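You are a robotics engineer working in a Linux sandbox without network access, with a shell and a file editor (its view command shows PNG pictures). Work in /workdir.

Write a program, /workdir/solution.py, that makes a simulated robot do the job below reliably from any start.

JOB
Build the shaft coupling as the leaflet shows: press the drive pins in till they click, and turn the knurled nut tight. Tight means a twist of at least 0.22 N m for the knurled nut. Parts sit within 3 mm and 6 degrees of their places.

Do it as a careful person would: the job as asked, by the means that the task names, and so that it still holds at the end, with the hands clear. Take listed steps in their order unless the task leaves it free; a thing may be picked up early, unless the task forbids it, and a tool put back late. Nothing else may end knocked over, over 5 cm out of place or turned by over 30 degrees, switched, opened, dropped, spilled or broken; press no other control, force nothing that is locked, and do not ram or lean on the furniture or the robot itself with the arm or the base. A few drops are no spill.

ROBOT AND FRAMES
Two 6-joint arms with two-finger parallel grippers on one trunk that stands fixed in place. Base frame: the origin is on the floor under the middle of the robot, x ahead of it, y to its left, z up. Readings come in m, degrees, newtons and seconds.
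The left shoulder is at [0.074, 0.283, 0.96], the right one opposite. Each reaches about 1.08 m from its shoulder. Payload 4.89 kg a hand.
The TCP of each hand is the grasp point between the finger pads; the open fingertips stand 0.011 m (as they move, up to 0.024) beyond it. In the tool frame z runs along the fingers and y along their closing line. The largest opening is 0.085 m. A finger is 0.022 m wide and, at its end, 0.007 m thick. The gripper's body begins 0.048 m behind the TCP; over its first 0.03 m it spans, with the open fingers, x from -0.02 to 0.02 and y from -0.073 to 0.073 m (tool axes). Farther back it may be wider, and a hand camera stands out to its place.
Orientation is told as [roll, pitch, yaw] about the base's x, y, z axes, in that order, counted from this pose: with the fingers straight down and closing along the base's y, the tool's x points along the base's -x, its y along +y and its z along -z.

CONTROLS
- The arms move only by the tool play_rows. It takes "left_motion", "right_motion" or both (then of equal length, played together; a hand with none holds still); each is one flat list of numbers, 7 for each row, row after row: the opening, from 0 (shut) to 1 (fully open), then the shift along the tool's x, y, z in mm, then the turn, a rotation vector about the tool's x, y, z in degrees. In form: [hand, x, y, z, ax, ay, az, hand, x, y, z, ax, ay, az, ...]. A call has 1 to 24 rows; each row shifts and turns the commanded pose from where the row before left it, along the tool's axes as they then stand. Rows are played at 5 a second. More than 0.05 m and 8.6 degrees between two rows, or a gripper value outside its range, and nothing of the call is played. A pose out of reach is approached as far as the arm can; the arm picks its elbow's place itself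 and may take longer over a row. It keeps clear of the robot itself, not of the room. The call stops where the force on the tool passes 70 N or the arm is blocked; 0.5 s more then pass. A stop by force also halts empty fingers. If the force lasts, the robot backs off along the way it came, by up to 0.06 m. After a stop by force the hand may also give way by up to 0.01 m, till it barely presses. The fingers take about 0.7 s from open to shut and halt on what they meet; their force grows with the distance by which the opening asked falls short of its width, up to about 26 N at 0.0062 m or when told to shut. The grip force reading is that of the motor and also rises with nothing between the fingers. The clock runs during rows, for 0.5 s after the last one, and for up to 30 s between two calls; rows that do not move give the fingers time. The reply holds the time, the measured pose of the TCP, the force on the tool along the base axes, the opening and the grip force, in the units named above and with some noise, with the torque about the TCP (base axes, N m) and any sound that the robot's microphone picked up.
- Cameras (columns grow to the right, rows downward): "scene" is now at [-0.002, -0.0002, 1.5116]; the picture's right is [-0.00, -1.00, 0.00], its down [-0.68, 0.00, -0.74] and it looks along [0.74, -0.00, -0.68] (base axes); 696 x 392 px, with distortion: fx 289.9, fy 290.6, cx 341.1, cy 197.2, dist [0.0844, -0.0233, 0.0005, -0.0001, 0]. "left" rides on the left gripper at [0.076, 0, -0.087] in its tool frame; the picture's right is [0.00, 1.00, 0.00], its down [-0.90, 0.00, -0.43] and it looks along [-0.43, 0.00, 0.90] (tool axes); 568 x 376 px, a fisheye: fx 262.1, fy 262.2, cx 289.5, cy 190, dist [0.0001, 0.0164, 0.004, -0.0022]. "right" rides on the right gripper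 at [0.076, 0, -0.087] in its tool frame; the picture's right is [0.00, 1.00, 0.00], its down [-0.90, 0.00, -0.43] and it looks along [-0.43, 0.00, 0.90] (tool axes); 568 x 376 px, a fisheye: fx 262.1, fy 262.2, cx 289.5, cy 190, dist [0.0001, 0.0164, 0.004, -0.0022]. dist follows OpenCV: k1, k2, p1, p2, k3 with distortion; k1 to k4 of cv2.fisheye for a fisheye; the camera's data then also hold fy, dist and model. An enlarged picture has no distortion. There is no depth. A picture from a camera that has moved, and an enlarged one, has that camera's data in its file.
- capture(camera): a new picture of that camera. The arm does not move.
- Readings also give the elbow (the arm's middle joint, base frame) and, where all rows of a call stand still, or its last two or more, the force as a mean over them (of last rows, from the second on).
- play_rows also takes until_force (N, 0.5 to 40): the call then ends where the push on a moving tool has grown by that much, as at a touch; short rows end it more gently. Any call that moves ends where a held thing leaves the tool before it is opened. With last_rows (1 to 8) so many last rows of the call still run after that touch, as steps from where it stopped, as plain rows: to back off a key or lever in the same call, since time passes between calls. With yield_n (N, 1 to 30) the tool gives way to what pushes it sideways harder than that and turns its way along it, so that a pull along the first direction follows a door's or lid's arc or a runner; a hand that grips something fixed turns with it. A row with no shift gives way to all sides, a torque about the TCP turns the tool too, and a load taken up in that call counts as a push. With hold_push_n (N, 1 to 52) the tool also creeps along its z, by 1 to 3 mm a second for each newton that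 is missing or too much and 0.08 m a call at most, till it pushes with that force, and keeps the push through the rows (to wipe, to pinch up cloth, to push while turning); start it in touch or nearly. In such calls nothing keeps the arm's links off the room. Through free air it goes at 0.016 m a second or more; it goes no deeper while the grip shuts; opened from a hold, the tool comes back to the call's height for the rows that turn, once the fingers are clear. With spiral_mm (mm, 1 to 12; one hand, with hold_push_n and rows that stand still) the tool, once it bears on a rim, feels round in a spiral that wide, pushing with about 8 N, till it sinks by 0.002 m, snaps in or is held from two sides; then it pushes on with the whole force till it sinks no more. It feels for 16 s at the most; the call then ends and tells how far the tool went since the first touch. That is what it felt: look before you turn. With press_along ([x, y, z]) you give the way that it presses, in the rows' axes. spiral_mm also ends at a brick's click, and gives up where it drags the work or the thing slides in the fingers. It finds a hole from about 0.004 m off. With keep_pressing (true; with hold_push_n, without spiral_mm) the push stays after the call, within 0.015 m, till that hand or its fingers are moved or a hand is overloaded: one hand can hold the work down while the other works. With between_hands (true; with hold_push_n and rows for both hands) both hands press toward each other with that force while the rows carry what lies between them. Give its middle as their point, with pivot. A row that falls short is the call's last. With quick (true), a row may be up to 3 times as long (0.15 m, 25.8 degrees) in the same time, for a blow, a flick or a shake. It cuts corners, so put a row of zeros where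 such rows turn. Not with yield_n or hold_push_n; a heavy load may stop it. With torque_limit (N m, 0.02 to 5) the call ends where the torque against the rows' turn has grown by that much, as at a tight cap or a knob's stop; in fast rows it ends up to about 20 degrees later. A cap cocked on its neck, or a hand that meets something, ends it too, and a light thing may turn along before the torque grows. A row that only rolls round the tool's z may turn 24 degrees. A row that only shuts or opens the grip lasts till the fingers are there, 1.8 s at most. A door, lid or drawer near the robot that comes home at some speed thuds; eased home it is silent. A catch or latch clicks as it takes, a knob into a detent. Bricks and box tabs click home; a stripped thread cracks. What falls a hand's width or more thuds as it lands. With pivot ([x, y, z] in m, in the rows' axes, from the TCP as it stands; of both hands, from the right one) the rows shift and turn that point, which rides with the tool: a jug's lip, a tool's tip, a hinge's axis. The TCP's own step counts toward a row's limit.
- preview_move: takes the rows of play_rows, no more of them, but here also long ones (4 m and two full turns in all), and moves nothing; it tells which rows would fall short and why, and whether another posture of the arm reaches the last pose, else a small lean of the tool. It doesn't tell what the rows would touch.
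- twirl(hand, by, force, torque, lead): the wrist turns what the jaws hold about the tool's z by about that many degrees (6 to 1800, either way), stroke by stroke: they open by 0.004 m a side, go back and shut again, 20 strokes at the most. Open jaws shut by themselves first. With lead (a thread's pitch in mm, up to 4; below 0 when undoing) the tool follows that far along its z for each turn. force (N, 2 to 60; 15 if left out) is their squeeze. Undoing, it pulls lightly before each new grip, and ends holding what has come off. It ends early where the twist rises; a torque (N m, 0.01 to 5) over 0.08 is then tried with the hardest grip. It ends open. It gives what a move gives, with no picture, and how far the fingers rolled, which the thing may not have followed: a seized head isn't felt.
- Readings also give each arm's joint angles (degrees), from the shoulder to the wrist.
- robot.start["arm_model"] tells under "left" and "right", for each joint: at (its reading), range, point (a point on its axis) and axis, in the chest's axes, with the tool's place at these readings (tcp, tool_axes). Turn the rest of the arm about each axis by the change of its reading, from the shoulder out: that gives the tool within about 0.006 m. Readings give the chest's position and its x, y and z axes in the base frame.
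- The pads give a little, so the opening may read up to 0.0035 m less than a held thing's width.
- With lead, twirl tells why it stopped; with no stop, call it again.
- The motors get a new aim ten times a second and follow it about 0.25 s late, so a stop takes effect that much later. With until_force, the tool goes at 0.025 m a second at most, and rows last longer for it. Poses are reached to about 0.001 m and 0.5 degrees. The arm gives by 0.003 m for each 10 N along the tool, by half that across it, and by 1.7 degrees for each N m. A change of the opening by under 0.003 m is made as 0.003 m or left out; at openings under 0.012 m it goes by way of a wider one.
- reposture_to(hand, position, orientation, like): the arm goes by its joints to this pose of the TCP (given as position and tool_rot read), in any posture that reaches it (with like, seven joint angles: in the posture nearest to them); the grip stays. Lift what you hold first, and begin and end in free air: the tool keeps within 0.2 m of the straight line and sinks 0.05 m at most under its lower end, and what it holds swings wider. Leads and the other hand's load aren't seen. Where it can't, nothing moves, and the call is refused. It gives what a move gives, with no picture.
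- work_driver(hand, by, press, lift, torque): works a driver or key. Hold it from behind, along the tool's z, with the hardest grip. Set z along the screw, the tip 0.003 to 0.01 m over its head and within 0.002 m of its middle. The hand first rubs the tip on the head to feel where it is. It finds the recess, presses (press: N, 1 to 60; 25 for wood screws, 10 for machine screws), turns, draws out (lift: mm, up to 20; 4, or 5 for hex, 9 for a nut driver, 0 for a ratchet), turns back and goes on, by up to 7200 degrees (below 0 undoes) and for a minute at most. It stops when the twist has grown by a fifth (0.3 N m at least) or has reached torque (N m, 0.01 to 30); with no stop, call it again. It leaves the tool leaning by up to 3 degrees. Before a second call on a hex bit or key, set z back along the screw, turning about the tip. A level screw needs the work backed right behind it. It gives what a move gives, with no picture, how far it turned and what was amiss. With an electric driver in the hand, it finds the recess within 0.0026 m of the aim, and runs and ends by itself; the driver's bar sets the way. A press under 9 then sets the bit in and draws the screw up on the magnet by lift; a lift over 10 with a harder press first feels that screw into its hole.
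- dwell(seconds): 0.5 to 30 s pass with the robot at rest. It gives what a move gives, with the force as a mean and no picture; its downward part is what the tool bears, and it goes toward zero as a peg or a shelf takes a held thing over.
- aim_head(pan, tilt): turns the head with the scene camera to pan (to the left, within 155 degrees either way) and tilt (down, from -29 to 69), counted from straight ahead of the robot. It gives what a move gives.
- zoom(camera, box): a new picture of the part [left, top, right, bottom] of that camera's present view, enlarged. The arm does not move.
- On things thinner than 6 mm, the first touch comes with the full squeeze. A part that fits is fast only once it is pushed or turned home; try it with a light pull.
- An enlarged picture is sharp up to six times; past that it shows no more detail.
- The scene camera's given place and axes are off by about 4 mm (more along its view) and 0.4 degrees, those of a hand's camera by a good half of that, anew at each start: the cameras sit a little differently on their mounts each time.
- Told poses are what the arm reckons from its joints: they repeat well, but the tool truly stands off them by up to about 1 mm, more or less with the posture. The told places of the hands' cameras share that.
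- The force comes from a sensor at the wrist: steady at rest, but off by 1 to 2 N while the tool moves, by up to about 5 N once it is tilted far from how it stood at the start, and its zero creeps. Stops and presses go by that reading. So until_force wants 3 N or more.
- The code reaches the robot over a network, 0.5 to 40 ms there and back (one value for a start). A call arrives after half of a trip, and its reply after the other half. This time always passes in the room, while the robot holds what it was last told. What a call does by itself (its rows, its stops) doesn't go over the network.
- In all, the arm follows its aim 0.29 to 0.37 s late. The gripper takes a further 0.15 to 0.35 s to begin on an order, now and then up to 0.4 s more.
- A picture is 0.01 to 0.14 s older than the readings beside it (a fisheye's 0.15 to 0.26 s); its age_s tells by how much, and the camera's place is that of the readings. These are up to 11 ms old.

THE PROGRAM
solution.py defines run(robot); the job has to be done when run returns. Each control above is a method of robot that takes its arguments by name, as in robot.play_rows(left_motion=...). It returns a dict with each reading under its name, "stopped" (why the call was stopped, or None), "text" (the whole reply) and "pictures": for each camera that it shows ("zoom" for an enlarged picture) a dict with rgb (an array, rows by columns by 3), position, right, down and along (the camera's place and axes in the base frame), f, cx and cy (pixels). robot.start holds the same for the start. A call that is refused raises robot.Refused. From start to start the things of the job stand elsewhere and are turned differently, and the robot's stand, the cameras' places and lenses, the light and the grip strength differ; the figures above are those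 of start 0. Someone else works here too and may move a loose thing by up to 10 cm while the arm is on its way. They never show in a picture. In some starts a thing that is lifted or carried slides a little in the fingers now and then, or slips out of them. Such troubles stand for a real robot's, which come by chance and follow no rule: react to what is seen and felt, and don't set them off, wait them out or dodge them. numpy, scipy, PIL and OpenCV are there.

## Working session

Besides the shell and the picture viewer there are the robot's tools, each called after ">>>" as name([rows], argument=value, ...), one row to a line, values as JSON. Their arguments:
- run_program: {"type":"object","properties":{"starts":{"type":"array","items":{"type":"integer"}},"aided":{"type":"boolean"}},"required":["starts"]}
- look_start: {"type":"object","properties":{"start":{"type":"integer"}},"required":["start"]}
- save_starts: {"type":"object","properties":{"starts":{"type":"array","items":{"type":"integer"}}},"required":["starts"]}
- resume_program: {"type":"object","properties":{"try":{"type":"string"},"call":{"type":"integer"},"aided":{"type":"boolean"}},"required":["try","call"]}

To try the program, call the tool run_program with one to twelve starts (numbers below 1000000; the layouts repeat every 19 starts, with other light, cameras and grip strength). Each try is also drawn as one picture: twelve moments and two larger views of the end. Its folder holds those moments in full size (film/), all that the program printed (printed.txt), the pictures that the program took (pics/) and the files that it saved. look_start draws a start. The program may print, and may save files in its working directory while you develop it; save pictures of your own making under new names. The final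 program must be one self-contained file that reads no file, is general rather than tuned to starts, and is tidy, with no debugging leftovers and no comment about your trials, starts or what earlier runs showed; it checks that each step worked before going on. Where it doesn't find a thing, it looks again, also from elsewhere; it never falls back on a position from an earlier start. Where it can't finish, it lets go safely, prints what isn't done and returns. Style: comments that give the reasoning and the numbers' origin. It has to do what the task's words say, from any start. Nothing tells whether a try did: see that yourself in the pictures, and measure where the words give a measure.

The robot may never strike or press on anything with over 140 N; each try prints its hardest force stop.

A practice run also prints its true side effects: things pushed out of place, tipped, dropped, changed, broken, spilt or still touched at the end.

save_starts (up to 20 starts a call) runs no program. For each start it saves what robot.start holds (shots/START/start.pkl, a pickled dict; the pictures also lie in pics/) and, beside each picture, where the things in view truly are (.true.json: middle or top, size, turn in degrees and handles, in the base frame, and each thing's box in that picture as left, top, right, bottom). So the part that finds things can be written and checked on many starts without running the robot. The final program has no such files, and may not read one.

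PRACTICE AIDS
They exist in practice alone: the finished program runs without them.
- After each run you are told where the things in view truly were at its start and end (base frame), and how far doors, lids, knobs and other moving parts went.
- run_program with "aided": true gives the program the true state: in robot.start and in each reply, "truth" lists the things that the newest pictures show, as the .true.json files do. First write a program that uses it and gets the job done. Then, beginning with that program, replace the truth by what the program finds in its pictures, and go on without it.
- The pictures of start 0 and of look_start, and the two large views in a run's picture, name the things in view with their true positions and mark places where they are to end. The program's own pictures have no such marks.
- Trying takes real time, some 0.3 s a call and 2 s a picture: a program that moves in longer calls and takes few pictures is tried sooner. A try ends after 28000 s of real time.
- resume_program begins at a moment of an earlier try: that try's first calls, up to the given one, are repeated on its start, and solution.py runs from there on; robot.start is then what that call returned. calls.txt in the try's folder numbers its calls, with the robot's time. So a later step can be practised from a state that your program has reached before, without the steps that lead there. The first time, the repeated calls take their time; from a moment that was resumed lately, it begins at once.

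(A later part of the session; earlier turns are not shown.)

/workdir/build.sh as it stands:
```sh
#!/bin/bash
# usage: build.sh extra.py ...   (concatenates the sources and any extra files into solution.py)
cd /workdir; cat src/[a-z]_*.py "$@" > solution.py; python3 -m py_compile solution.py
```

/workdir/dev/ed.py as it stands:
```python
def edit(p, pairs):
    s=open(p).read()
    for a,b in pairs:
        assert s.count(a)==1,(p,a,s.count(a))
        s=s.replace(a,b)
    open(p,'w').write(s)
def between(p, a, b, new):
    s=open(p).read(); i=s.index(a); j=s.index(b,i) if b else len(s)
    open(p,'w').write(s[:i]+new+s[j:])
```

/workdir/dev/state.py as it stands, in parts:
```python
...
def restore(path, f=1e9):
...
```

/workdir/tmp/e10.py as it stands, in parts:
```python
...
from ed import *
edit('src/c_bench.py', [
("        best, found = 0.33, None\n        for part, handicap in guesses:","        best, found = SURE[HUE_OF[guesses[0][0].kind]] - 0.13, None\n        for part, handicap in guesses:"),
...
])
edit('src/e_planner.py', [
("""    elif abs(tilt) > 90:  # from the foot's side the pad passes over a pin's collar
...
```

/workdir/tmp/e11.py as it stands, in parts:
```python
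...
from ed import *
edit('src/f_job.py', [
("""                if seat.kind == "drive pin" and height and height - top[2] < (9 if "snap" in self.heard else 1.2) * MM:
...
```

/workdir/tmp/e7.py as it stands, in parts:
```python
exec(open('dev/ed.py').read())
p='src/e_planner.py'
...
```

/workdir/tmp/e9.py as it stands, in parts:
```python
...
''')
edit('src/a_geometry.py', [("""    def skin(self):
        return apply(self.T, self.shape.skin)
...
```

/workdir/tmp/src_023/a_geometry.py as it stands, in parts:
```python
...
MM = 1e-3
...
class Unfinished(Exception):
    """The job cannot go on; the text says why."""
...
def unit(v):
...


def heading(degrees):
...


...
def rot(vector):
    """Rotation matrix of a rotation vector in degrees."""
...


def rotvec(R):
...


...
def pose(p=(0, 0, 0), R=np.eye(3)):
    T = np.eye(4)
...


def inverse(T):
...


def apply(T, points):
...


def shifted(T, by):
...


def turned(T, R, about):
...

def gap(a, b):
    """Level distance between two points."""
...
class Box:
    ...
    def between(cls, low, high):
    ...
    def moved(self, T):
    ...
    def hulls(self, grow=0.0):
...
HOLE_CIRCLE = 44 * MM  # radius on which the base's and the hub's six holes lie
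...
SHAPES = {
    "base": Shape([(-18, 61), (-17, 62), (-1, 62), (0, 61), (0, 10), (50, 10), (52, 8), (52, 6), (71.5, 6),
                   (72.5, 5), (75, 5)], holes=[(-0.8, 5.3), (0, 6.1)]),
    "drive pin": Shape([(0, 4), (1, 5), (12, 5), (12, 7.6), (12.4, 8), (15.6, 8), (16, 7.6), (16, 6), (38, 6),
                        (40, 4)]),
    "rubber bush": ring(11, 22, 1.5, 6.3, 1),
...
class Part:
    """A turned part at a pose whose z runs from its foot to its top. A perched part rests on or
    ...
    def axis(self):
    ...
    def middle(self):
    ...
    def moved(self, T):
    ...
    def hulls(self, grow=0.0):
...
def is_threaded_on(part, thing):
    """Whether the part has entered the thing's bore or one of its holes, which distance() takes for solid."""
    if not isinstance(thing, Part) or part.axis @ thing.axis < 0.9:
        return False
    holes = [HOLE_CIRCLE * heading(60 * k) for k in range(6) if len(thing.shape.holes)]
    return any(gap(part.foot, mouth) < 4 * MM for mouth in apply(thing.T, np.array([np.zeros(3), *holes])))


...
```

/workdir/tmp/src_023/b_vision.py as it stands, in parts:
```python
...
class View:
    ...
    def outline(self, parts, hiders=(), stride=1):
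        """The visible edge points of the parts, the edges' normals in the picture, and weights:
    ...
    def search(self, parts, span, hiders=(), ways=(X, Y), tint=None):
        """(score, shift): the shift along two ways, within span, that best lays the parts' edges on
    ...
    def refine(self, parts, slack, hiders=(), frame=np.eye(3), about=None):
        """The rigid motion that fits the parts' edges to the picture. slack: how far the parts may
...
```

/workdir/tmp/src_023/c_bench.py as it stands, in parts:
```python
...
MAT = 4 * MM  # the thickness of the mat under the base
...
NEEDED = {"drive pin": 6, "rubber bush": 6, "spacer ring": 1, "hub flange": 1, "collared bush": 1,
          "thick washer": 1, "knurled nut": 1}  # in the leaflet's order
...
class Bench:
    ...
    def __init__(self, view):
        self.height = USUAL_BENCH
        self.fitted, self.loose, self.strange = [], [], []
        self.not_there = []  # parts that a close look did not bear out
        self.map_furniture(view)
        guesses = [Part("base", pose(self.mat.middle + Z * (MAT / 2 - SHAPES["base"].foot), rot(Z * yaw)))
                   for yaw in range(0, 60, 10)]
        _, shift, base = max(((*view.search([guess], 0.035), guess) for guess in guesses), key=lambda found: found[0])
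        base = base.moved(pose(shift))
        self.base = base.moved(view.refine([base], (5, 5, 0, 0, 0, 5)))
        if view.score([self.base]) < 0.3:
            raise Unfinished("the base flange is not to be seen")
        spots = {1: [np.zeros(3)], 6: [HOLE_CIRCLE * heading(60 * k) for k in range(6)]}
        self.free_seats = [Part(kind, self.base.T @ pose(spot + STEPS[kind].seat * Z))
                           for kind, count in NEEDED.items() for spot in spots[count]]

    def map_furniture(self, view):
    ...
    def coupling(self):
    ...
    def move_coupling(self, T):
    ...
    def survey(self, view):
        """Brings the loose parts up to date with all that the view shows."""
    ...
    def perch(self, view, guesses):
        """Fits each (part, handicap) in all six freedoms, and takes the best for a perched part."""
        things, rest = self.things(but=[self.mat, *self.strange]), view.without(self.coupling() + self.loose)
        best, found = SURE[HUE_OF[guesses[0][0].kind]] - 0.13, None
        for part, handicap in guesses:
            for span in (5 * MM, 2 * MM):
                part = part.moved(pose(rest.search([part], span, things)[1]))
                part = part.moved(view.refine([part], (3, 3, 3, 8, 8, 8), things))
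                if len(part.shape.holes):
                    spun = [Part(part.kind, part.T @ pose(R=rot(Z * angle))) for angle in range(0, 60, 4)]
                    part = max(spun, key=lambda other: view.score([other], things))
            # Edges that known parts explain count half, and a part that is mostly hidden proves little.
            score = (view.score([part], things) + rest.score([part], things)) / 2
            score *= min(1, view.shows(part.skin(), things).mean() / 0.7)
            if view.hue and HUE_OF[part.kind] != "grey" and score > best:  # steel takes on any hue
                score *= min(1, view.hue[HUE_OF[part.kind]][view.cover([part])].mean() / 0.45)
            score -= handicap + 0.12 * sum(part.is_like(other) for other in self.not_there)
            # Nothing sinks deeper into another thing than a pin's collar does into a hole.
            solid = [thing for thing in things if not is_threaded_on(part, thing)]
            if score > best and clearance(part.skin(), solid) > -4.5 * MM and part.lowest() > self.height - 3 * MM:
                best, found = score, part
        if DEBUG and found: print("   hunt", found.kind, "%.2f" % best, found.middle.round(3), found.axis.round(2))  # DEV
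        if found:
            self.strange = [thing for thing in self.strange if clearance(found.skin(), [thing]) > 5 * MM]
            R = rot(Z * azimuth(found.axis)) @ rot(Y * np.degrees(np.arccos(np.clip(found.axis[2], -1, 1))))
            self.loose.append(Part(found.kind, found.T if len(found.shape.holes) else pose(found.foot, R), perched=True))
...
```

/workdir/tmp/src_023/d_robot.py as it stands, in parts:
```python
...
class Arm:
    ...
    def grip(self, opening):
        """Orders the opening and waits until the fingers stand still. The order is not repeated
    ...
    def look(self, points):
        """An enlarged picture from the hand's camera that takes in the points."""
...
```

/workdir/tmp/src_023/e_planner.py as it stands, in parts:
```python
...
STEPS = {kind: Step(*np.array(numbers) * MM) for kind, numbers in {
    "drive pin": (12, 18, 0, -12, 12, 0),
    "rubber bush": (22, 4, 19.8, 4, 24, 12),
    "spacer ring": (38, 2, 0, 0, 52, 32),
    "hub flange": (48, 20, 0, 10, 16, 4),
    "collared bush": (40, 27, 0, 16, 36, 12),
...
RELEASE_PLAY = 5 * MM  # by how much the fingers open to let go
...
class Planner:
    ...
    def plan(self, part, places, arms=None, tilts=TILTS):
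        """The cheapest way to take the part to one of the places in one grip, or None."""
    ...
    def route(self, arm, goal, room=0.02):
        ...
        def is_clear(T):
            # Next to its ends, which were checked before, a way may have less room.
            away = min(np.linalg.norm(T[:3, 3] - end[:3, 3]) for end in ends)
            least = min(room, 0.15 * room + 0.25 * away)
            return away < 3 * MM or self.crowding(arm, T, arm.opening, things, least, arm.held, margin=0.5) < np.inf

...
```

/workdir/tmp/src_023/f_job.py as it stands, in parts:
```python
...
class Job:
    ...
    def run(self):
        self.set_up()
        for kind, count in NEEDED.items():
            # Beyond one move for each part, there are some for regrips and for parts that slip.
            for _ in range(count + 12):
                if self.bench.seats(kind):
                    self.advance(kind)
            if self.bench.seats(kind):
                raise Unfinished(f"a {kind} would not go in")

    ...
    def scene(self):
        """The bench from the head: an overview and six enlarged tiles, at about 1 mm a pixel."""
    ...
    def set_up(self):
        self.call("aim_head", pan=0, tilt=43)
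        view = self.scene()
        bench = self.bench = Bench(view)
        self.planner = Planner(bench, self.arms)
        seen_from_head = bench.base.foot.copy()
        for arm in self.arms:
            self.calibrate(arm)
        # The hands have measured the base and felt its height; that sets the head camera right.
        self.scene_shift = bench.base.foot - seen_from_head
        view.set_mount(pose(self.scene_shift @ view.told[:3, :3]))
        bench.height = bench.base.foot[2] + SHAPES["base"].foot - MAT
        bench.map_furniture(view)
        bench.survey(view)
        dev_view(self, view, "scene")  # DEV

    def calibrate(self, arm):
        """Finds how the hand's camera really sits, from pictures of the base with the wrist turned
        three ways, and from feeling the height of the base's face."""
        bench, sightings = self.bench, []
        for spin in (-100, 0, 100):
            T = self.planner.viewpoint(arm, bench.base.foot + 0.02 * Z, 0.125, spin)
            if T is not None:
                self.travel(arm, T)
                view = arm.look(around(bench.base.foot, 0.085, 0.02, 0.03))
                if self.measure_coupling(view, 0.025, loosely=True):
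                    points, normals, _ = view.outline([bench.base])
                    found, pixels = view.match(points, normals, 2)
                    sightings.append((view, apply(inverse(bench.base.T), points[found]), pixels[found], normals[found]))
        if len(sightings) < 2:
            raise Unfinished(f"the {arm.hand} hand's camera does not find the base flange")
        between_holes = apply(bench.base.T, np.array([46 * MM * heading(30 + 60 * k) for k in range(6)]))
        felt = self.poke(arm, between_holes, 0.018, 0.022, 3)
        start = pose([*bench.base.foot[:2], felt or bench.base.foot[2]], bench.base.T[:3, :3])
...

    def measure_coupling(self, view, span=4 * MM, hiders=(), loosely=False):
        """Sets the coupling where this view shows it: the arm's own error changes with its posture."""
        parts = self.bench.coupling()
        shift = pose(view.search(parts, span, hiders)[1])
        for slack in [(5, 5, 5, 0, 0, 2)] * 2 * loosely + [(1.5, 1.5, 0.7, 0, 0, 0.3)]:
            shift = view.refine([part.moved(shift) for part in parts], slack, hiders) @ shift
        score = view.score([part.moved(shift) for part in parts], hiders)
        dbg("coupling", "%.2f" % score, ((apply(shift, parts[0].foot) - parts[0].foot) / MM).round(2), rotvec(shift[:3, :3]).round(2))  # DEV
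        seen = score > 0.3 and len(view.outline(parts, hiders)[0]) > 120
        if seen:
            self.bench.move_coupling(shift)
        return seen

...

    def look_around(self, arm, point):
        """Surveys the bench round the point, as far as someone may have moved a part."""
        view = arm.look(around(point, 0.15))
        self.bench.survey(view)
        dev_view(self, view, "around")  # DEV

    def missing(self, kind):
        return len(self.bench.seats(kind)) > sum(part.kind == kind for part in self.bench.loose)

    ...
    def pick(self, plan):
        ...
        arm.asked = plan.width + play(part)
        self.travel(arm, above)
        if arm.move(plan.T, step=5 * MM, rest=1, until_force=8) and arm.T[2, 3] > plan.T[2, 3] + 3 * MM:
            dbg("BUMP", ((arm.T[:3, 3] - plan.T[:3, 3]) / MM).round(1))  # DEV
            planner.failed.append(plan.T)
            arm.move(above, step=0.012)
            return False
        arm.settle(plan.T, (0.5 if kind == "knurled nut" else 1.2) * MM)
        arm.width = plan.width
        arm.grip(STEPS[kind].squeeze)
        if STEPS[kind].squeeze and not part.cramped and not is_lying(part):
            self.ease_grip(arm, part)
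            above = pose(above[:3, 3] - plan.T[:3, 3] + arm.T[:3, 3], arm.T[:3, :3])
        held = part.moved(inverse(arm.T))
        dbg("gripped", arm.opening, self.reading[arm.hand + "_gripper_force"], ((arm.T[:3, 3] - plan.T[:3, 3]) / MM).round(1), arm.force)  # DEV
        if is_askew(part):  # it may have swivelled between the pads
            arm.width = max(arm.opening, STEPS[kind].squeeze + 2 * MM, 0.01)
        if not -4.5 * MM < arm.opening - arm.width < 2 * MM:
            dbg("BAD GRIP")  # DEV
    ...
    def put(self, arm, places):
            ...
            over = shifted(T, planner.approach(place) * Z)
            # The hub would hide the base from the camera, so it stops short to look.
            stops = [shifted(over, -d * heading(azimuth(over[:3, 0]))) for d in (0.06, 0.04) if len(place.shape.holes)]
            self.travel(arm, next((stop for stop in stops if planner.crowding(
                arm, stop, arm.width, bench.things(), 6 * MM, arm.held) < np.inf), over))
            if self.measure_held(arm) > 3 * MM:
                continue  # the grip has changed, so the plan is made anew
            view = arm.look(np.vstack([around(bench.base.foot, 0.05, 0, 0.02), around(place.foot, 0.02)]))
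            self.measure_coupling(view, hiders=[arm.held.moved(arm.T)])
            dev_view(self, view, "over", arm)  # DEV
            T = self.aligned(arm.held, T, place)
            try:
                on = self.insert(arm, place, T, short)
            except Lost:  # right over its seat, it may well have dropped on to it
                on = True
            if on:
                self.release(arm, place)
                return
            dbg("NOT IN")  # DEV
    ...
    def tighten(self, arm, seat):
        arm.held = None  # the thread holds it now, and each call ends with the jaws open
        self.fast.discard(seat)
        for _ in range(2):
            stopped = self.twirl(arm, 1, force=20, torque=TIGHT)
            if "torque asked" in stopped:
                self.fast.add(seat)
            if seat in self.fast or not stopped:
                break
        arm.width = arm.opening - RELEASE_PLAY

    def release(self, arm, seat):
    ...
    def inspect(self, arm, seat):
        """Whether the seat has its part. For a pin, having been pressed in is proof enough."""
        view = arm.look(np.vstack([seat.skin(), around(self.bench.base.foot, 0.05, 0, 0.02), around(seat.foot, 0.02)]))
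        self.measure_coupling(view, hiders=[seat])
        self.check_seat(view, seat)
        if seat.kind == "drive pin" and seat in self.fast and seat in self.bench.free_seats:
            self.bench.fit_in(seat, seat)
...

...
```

```bash
cd /workdir; cat > tmp/e12.py <<'EOF'
exec(open('dev/ed.py').read())
edit('src/e_planner.py', [
("""            # Next to its ends, which were checked before, a way may have less room.
            away = min(np.linalg.norm(T[:3, 3] - end[:3, 3]) for end in ends)
""", """            # Next to its ends, which were checked before, a way may have less room. A turn by one
            # degree takes the open fingers 1 mm away.
            away = min(np.linalg.norm(step[:3, 3]) + np.linalg.norm(rotvec(step[:3, :3])) * MM
                       for step in (inverse(end) @ T for end in ends))
"""),
])
edit('src/a_geometry.py', [("part.axis @ thing.axis < 0.9:", "part.axis @ thing.axis < 0.985:")])
edit('src/c_bench.py', [
("""        guesses = [Part("base", pose(self.mat.middle + Z * (MAT / 2 - SHAPES["base"].foot), rot(Z * yaw)))
                   for yaw in range(0, 60, 10)]
        _, shift, base = max(((*view.search([guess], 0.035), guess) for guess in guesses), key=lambda found: found[0])
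        base = base.moved(pose(shift))
        self.base = base.moved(view.refine([base], (5, 5, 0, 0, 0, 5)))
        if view.score([self.base]) < 0.3:
            raise Unfinished("the base flange is not to be seen")
        spots = {1: [np.zeros(3)], 6: [HOLE_CIRCLE * heading(60 * k) for k in range(6)]}
        self.free_seats = [Part(kind, self.base.T @ pose(spot + STEPS[kind].seat * Z))
                           for kind, count in NEEDED.items() for spot in spots[count]]
""", """        self.base = Part("base", pose(self.mat.middle + Z * (MAT / 2 - SHAPES["base"].foot)))
        spots = {1: [np.zeros(3)], 6: [HOLE_CIRCLE * heading(60 * k) for k in range(6)]}
        self.free_seats = [Part(kind, self.base.T @ pose(spot + STEPS[kind].seat * Z))
                           for kind, count in NEEDED.items() for spot in spots[count]]
        score, motion = self.locate(view)
        if score < 0.3:
            raise Unfinished("the base flange is not to be seen")
        self.move_coupling(motion)

    def locate(self, view):
        \"\"\"(score, motion): where a picture of the whole bench shows the coupling, within 10 cm of where
        it was. The base repeats every 60 degrees; only a ring of pins or bushes with gaps tells more.\"\"\"
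        def fit(start, span):
            start = pose(view.search([part.moved(start) for part in self.coupling()], span)[1]) @ start
            motion = view.refine([part.moved(start) for part in self.coupling()], (5, 5, 0, 0, 0, 5)) @ start
            return view.score([part.moved(motion) for part in self.coupling()]), motion

        spins = {yaw: turned(np.eye(4), rot(Z * yaw), self.base.foot) for yaw in range(-180, 180, 10)}
        _, motion = max((fit(shifted(spins[yaw], [x, y, 0]), 0.04) for yaw in (-20, 0, 20)
                         for x, y in itertools.product((-0.07, 0, 0.07), repeat=2)), key=lambda found: found[0])
        yaws = range(-180, 180, 10) if 0 < len(self.fitted) < 12 else range(-30, 30, 10)
        return max((fit(motion @ spins[yaw], 4 * MM) for yaw in yaws), key=lambda found: found[0])
"""),
("""            score -= handicap + 0.12""", """            # Seen end on, a pin is a set of circles, and so is an empty hole.
            if part.kind == "drive pin" and abs(unit(view.eye - part.middle) @ part.axis) > 0.97:
                score /= 2
            score -= handicap + 0.12"""),
])
edit('src/f_job.py', [
("count + 12", "count + 16"),
("if self.measure_coupling(view, 0.025, loosely=True):", "if self.measure_coupling(view, spans=[0.025]):"),
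("""        view = self.scene()
        bench.survey(view)
        # From the head, a shadow or a corner can pass for a part; it is not followed up twice.
        bench.loose = [part for part in bench.loose if not any(map(part.is_like, bench.not_there))]
        dev_view(self, view, "scene")  # DEV
""", """        self.take_stock()
"""),
("""    def missing(self, kind):""", """    def take_stock(self):
        \"\"\"Looks over the whole bench from the head. The coupling, too, may have been moved.\"\"\"
        bench, view = self.bench, self.scene()
        score, motion = bench.locate(view)
        # The hands' cameras have measured it more finely, so only a plain move counts.
        in_place = view.refine(bench.coupling(), (1.5, 1.5, 0, 0, 0, 1))
        dbg("stock %.2f %.2f" % (score, view.score([part.moved(in_place) for part in bench.coupling()])), (apply(motion, bench.base.foot) - bench.base.foot).round(4), rotvec(motion[:3, :3]).round(1))  # DEV
        if score > max(0.3, view.score([part.moved(in_place) for part in bench.coupling()]) + 0.1):
            bench.move_coupling(motion)
        bench.survey(view)
        # From the head, a shadow or a corner can pass for a part; it is not followed up twice.
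        bench.loose = [part for part in bench.loose if not any(map(part.is_like, bench.not_there))]
        dev_view(self, view, "scene")  # DEV

    def missing(self, kind):"""),
("""            self.measure_coupling(view, hiders=[arm.held.moved(arm.T)])
            dev_view(self, view, "over", arm)  # DEV
""", """            expected = place.foot
            seen = self.measure_coupling(view, [arm.held.moved(arm.T)])
            dev_view(self, view, "over", arm)  # DEV
            if not seen:
                self.shift(arm, shifted(arm.T, 0.05 * Z), step=0.02, rest=0)
                self.take_stock()
            if not seen or gap(place.foot, expected) > 5 * MM:
                continue
"""),
("self.measure_coupling(view, hiders=[seat])", "self.measure_coupling(view, [seat])"),
("""            if seat in self.fast or not stopped:
                break
        arm.width = arm.opening - RELEASE_PLAY
""", """            if seat in self.fast or not stopped or "nothing" in stopped:  # else it may only have caught
                break
        arm.width = max(arm.opening - RELEASE_PLAY, arm.width)
"""),
("""        arm.width = plan.width
        arm.grip(STEPS[kind].squeeze)
""", """        if part.perched:  # if it stays behind, another grip is to be tried
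            planner.failed.append(plan.T)
        arm.width = plan.width
        arm.grip(STEPS[kind].squeeze)
"""),
])
between('src/f_job.py', "    def measure_coupling(", "    def look_around(", '''    def measure_coupling(self, view, hiders=(), spans=(4 * MM, 0.025)):
        """Sets the coupling where this view shows it, for the arm's own error changes with its posture.
        False if it is not there. Seen well, its edges agree by 0.5 to 0.85."""
        parts = self.bench.coupling()
        if len(view.outline(parts, hiders)[0]) < 120:  # too little of it is in view to tell
            dbg("coupling 0.00 hidden")  # DEV
            return True
        for span in spans:
            shift = pose(view.search(parts, span, hiders)[1])
            for slack in [(5, 5, 5, 0, 0, 2)] * 2 * (span > 0.01) + [(1.5, 1.5, 0.7, 0, 0, 0.3)]:
                shift = view.refine([part.moved(shift) for part in parts], slack, hiders) @ shift
            score = view.score([part.moved(shift) for part in parts], hiders)
            dbg("coupling", "%.2f" % score, ((apply(shift, parts[0].foot) - parts[0].foot) / MM).round(2), rotvec(shift[:3, :3]).round(2))  # DEV
            if score > (0.45 if span < 0.01 else 0.35):
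                self.bench.move_coupling(shift)
                return True
        return False

    def measure_held(self, arm):
        """Sets the held part where a close look shows it, and returns by how much its ends have moved.
        Most likely it is where it was or has slid straight down; next, it may have swung between the
        pads; last, it may lean toward one of them."""
        T, hiders = arm.T, self.bench.coupling()
        part, closing = arm.held.moved(T), T[:3, 1]
        view = arm.look(np.vstack(part.hulls(9 * MM)))
        level = unit(np.cross(closing, Z))
        frame = np.array([level, closing, np.cross(level, closing)]).T
        best, found = 0.25, None
        guesses = [(0, 0, sunk, 2) for sunk in (0, 3, 6, 9)]
        guesses += [(lean, swung, 3, 10) for lean in (0, -8, 8) for swung in (0, -7, 7, -14, 14, -21, 21, -30, 30)]
        for lean, swung, sunk, span in guesses:
            if best > 0.8 and span > 2 or best > 0.5 and lean and found.axis @ closing == part.axis @ closing:
                break
            R = rot(closing * swung) @ rot(level * lean)
            guess = part.moved(shifted(turned(np.eye(4), R, T[:3, 3] + 0.018 * T[:3, 2]), -sunk * MM * Z))
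            # Squeezed, the bush looks farther off than it is; it is not shifted sideways on that account.
            sideways = 0.0 if STEPS[part.kind].squeeze and span == 2 else 1.0
            guess = guess.moved(pose(view.search([guess], span * MM, hiders, (sideways * level, frame[:, 2]))[1]))
            for _ in range(2):
                slack = (0.25 * span * sideways, 0.4 + 0.15 * abs(lean), 2, 0.5 + 0.5 * abs(lean), 3,
                         2 * len(part.shape.holes))
                guess = guess.moved(view.refine([guess], slack, hiders, frame=frame))
            score = view.score([guess], hiders) - 0.003 * abs(swung) - 0.008 * abs(lean)
            score -= 0.012 * gap(guess.middle, part.middle) / MM
            if score > best:
                best, found = score, guess
        if found is None:
            dbg("held not seen", best)  # DEV
            dev_view(self, view, "held", arm)  # DEV
            if STEPS[part.kind].squeeze:
                raise Lost
            return 0.0  # the opening shows that a hard part is still there
        dbg("held", "%.2f" % best, ((found.middle - part.middle) @ T[:3, :3] / MM).round(1), (rotvec(found.T[:3, :3] @ part.T[:3, :3].T) @ T[:3, :3]).round(1))  # DEV
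        arm.held = found.moved(inverse(T))
        dev_view(self, view, "held", arm)  # DEV
        return np.linalg.norm(found.middle - part.middle) + np.linalg.norm(found.axis - part.axis) * part.radius

''')
edit('src/f_job.py', [("""            if best > 0.8 and span > 2 or best > 0.5 and lean and found.axis @ closing == part.axis @ closing:
""", """            if best > 0.8 and span > 2 or best > 0.48 and lean and not swung:
""")])
EOF
python3 tmp/e12.py && cat > dev/t_held1.py <<'EOF'
exec(open('dev/state.py').read())
def dev_view(*a): pass
def dbg(*a): print('   ',*a)
for f in sys.argv[1:]:
    job,v=restore(f)
    arm=[a for a in job.arms if not a.parked][0]; arm.look=lambda p: v; arm.width=arm.opening
    arm.held=job.held[0].moved(inverse(arm.T)); t0=time.time()
    print(f); job.measure_held(arm); job.measure_held(arm); print('   ',arm.held.axis.round(3),arm.held.middle.round(4),'%.1fs'%(time.time()-t0))
EOF
python3 dev/t_held1.py runs/023_start216/s01[45]*_held.pkl runs/023_start221/s009[579]_held.pkl runs/023_start221/s0101_held.pkl
```

```text
runs/023_start216/s0142_held.pkl
    held 0.26 [ 0.2 -1.2  5.8] [  6.5 -14.7   1.1]
    held 0.51 [-4.6 -1.7  9.4] [ 3.6 13.8 -1.5]
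    [ 0.012  0.174 -0.985] [-0.004  -0.0029  0.0376] 2.0s
runs/023_start216/s0147_held.pkl
    held not seen 0.25
    held not seen 0.25
    [-0.009  0.002 -1.   ] [0.0004 0.     0.0224] 2.4s
runs/023_start216/s0152_held.pkl
    held 0.53 [-4.3 -2.3  9.2] [ 8.2 14.1 -1. ]
    held 0.70 [ 0. -0. -0.] [ 0. -0. -0.]
    [-0.016  0.141 -0.99 ] [-0.0038 -0.0023  0.0377] 1.3s
runs/023_start216/s0154_held.pkl
    held 0.59 [-0.2 -2.9 -0. ] [ 8.  -0.6  1.9]
    held 0.69 [ 0.  0. -0.] [ 0. -0.  0.]
    [-0.004  0.137 -0.991] [-0.0039 -0.0027  0.0378] 1.4s
runs/023_start216/s0156_held.pkl
    held 0.40 [ 0.4 -0.  -0.5] [ 0.  -0.1 -0. ]
    held 0.41 [-0. -0.  0.] [ 0.  0. -0.]
    [ 0.127  0.    -0.992] [-0.0075  0.0001  0.0401] 2.3s
runs/023_start216/s0158_held.pkl
    held 0.61 [ 4.1 -2.6 -2.4] [7.6 6.5 0.5]
    held 0.75 [ 0.  -0.  -0.1] [-0. -0. -0.]
    [-0.006  0.134 -0.991] [-0.0039 -0.0024  0.0384] 1.0s
runs/023_start221/s0095_held.pkl
    held 0.58 [ 0.1  0.  -0.2] [ 0.1  0.  -0. ]
    held 0.58 [ 0.1 -0.  -0.1] [ 0.  -0.1 -0. ]
    [-0.028  0.006 -1.   ] [-0.002   0.0007  0.0244] 0.9s
runs/023_start221/s0097_held.pkl
    held 0.60 [-0.1 -0.   0.2] [ 0.1  0.1 -0. ]
    held 0.60 [-0.2 -0.   0.2] [ 0.1  0.1 -0. ]
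    [ 0.065  0.008 -0.998] [-0.0049  0.0007  0.0258] 0.9s
runs/023_start221/s0099_held.pkl
    held 0.64 [-0.5  0.   0.8] [-0.   0.3 -0. ]
    held 0.66 [-0.4  0.   0.7] [-0.   0.3 -0. ]
    [-0.019  0.002 -1.   ] [-0.0017  0.0006  0.024 ] 0.9s
runs/023_start221/s0101_held.pkl
    held 0.61 [ 0.8 -0.  -1.4] [ 0.  -0.6 -0. ]
    held 0.60 [-0.3  0.   0.6] [ 0.1  0.3 -0. ]
    [-0.032  0.009 -0.999] [-0.0023  0.0007  0.0247] 0.9s
```

```bash
cd /workdir; cat > tmp/e13.py <<'EOF'
exec(open('dev/ed.py').read())
edit('src/f_job.py', [
("guesses += [(lean, swung, 3, 10) for", "guesses += [(lean, swung, 7, 11) for"),
("""            R = rot(closing * swung) @ rot(level * lean)
            guess = part.moved(shifted(turned(np.eye(4), R, T[:3, 3] + 0.018 * T[:3, 2]), -sunk * MM * Z))
""", """            R, up = rot(level * lean) @ rot(closing * swung), rot(level * lean) @ frame[:, 2] * np.sign(frame[2, 2])
            guess = part.moved(shifted(turned(np.eye(4), R, T[:3, 3] + 0.018 * T[:3, 2]), -sunk * MM * up))
"""),
("(sideways * level, frame[:, 2])", "(sideways * level, up)"),
])
EOF
python3 tmp/e13.py; python3 - <<'EOF'
import numpy as np
c=np.array([0,1.,0]); Z=np.array([0,0,1.]); l=np.cross(c,Z); print(l, np.cross(l,c))
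EOF
python3 dev/t_held1.py runs/023_start216/s01[45]*_held.pkl
```

```text
[1. 0. 0.] [0. 0. 1.]
runs/023_start216/s0142_held.pkl
    held 0.54 [-4.5 -2.9 15.3] [ 9.9 -1.1 -0. ]
    held 0.67 [-0.4 -0.   0.7] [-0.   0.3  0. ]
    [ 0.006  0.173 -0.985] [-0.0045 -0.0029  0.0384] 1.3s
runs/023_start216/s0147_held.pkl
    held 0.58 [-4.3 -2.4 15. ] [ 8.3 -0.8  0. ]
    held 0.70 [-0.  -0.   0.1] [ 0.  0. -0.]
    [ 0.005  0.146 -0.989] [-0.0039 -0.0024  0.0375] 1.3s
runs/023_start216/s0152_held.pkl
    held 0.56 [-4.  -2.2  8.7] [ 8.  13.8  0.9]
    held 0.72 [-0.1  0.   0.1] [ 0.  0. -0.]
    [-0.015  0.141 -0.99 ] [-0.0036 -0.0023  0.0374] 1.3s
runs/023_start216/s0154_held.pkl
    held 0.59 [-0.2 -2.9 -0. ] [ 8.  -0.6  1.9]
    held 0.69 [-0.  0. -0.] [-0. -0. -0.]
    [-0.004  0.137 -0.991] [-0.0039 -0.0027  0.0378] 1.3s
runs/023_start216/s0156_held.pkl
    held 0.56 [ 4.  -2.1 -2.5] [7.9 7.5 0.3]
    held 0.70 [-0.  0.  0.] [-0.  0.  0.]
    [-0.005  0.136 -0.991] [-0.0039 -0.002   0.0382] 1.4s
runs/023_start216/s0158_held.pkl
    held 0.61 [ 4.1 -2.6 -2.5] [7.5 6.3 1.5]
    held 0.75 [-0. -0.  0.] [0. 0. 0.]
    [-0.006  0.134 -0.991] [-0.0039 -0.0024  0.0383] 1.1s
```

```bash
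cd /workdir; sed -i 's/ @ frame\[:, 2\] \* np.sign(frame\[2, 2\])/ @ frame[:, 2]/' src/f_job.py; cat > dev/t_locate.py <<'EOF'
exec(open('dev/state.py').read())
rng=np.random.default_rng(0)
files=[f for f in sorted(glob.glob('runs/02[23]*/s*_scene.pkl'))]
seen={}
for f in files:
    n=len(pickle.load(open(f,'rb'))['fitted'])
    if seen.get(n,0)>=2: continue
    seen[n]=seen.get(n,0)+1
    job,v=restore(f); b=job.bench; T0=b.base.T.copy()
    t0=time.time(); s,m=b.locate(v); dt=time.time()-t0
    ip=v.refine(b.coupling(),(1.5,1.5,0,0,0,1)); s0=v.score([p.moved(ip) for p in b.coupling()])
    out='%s n=%d in place %.2f locate %.2f d %s %.1f %.0fs'%(f[5:],n,s0,s,((apply(m,b.base.foot)-b.base.foot)/MM).round(1)[:2],rotvec(m[:3,:3])[2],dt)
    b.move_coupling(shifted(turned(np.eye(4),rot(Z*rng.uniform(-25,25)),b.base.foot),rng.uniform(.03,.1)*heading(rng.uniform(0,360))))
    s,m=b.locate(v); b.move_coupling(m); e=inverse(T0)@b.base.T
    print(out,'| moved: %.2f'%s,(e[:2,3]/MM).round(1),rotvec(e[:3,:3])[2].round(1),flush=True)
EOF
(timeout 570 python3 dev/t_locate.py > tmp/loc.txt 2>&1 &); timeout 570 python3 dev/t_plan.py 2>&1 | cut -c1-330; cat tmp/loc.txt
```

```text
1 4s pinR10(1.9) pinL0(0.9) pinL0(0.3) pinL0(0.4) pinL0(0.3) pinL0(0.7) busL20(2.4) busL0(0.7) busL0(0.8) busL0(1.4) busL0(1.0) busL0(1.0) rinR0+8(6.7) flaR0+4(1.4) colR0+4(1.9) wasR0(1.3) nutR0(0.7)
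3 3s pinR125>SPOT(13.2) pinL-60(7.6) pinR30(4.6) pinL10(2.0) pinR20(2.6) pinL0(1.4) pinL10(1.7) busR20(3.0) busR0(0.7) busL0(1.7) busL0(0.8) busL0(1.0) busR-10(3.4) rinR0+8(6.0) flaR0+4(1.5) colR0+4(1.9) wasR0(1.3) nutR0(0.7)
5 5s pinL10(2.3) pinL0(0.3) pinL0(0.4) pinL0(0.3) pinL0(0.4) pinL0(0.3) busR10(2.7) busL0(1.3) busL0(0.7) busL10(1.8) busL0(1.0) busL0(1.1) rinR0+8(6.6) flaR0+4(1.4) colR0+4(1.9) wasR0(1.3) nutR0(0.8)
6 2s pinR30(5.0) pinL20(2.8) pinL0(0.4) pinL0(0.4) pinL10(1.8) pinL10(2.1) busL30(4.1) busL0(0.9) busL0(0.8) busL-10(2.0) busL10(2.2) busL10(2.4) rinR20+24(9.5) flaR20(1.9) colL0+4(3.1) wasR10(3.4) nutR20>SPOT(2.5) nutL0(2.1)
10 2s pinL-50(6.3) pinR20(2.9) pinR10(1.6) pinL0(0.9) pinL0(0.5) pinR0(1.2) busL20(2.9) busL0(0.8) busL0(0.8) busL0(0.9) busL0(1.5) busR0(1.7) rinR0+8(6.1) flaR0+4(1.4) colR0+4(1.9) wasR0(1.3) nutR0(0.7)
12 3s pinL-50(6.2) pinL20(2.5) pinL0(0.3) pinL0(0.4) pinL0(0.3) pinL-10(1.9) busL-10(2.2) busL20(2.8) busL0(0.7) busL10(1.7) busL0(1.0) busL0(1.1) rinL0+8(6.1) flaR20(2.6) colR10+4(3.3) wasR10(2.7) nutR30>SPOT(4.4) nutL0(1.3)
13 5s pinL0(0.9) pinL0(0.4) pinL0(0.4) pinL0(0.4) pinL0(0.6) pinR0(1.1) busR20(2.9) busR10(1.6) busL0(2.0) busL0(0.9) busL0(1.0) busR0(1.7) rinR0+8(6.0) flaR0+4(1.4) colR0+4(1.9) wasR0(1.3) nutR0(0.7)
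15 3s pinR30(4.7) pinL0(0.9) pinL0(0.4) pinL0(1.2) pinL0(1.3) pinL10(1.9) busL-40(6.1) busL30(4.4) busL20(2.6) busL0(1.7) busR0(1.4) busR0(1.9) rinR0+8(6.1) flaR0+4(1.5) colR20+4(3.9) wasR0(1.5) nutR0(1.0)
17 2s pinL-40(5.8) pinL0(0.6) pinL0(0.8) pinL10(2.4) pinR0(1.2) pinR0(0.7) busL30(4.7) busL30(3.8) busL0(1.1) busR0(1.4) busR0(1.3) busR10(1.8) rinR0+8(6.0) flaR0+4(1.4) colR0+4(1.9) wasR0(1.3) nutR0(0.7)
18 3s pinL-60(7.2) pinL30(3.2) pinL10(1.7) pinL10(2.4) pinR10(1.8) pinR0(1.2) busL20(3.0) busL0(0.8) busL0(1.3) busR10(2.7) busR0(0.9) busR0(1.3) rinR0+8(6.1) flaR0+4(1.4) colR0+4(1.9) wasR0(1.3) nutR20>SPOT(2.7) nutR0(0.7)
022_start210/s0039_scene.pkl n=0 in place 0.57 locate 0.57 d [ 0. -0.] -0.1 2s | moved: 0.57 [ 0. -0.] -0.1
022_start210/s0472_scene.pkl n=16 in place 0.70 locate 0.70 d [-1.3 -0.7] -0.1 13s | moved: 0.70 [-1.5  0. ] -0.1
022_start210/s0486_scene.pkl n=16 in place 0.70 locate 0.70 d [-1.2 -0.7] -0.1 14s | moved: 0.70 [-1.4 -0. ] -0.1
022_start211/s0039_scene.pkl n=0 in place 0.57 locate 0.57 d [ 0. -0.] 0.2 1s | moved: 0.57 [ 0. -0.] 0.2
022_start211/s0291_scene.pkl n=9 in place 0.67 locate 0.67 d [0.5 0.7] 0.3 11s | moved: 0.67 [0.8 0.3] 0.3
022_start211/s0349_scene.pkl n=9 in place 0.66 locate 0.66 d [-0.2  0.4] 0.4 10s | moved: 0.66 [0.1 0.5] 0.4
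022_start211/s0505_scene.pkl n=12 in place 0.80 locate 0.80 d [0.1 0.1] 0.2 8s | moved: 0.80 [ 0.2 -0. ] 0.2
022_start213/s0323_scene.pkl n=11 in place 0.73 locate 0.73 d [-0.1 -0.4] 0.4 14s | moved: 0.73 [-0.2 -0.3] 0.4
022_start213/s0349_scene.pkl n=11 in place 0.73 locate 0.73 d [-0.5 -0.2] 0.4 13s | moved: 0.73 [-0.5  0. ] 0.4
022_start214/s0085_scene.pkl n=1 in place 0.46 locate 0.46 d [1.  0.1] 0.0 4s | moved: 0.46 [ 0.9 -0.4] 0.0
022_start214/s0101_scene.pkl n=1 in place 0.46 locate 0.46 d [ 1.3 -0.1] 0.1 4s | moved: 0.46 [ 1.1 -0.8] 0.1
022_start214/s0344_scene.pkl n=8 in place 0.55 locate 0.55 d [ 1.  -0.1] 0.1 10s | moved: 0.55 [ 0.8 -0.6] 0.1
022_start214/s0393_scene.pkl n=8 in place 0.53 locate 0.53 d [ 0.9 -0.1] 0.1 10s | moved: 0.53 [ 0.7 -0.6] 0.1
```

```bash
cd /workdir; pkill -f t_locate; cat tmp/loc.txt | tail -n +14; ./build.sh dev/debug.py
```

```text
(no output)
```

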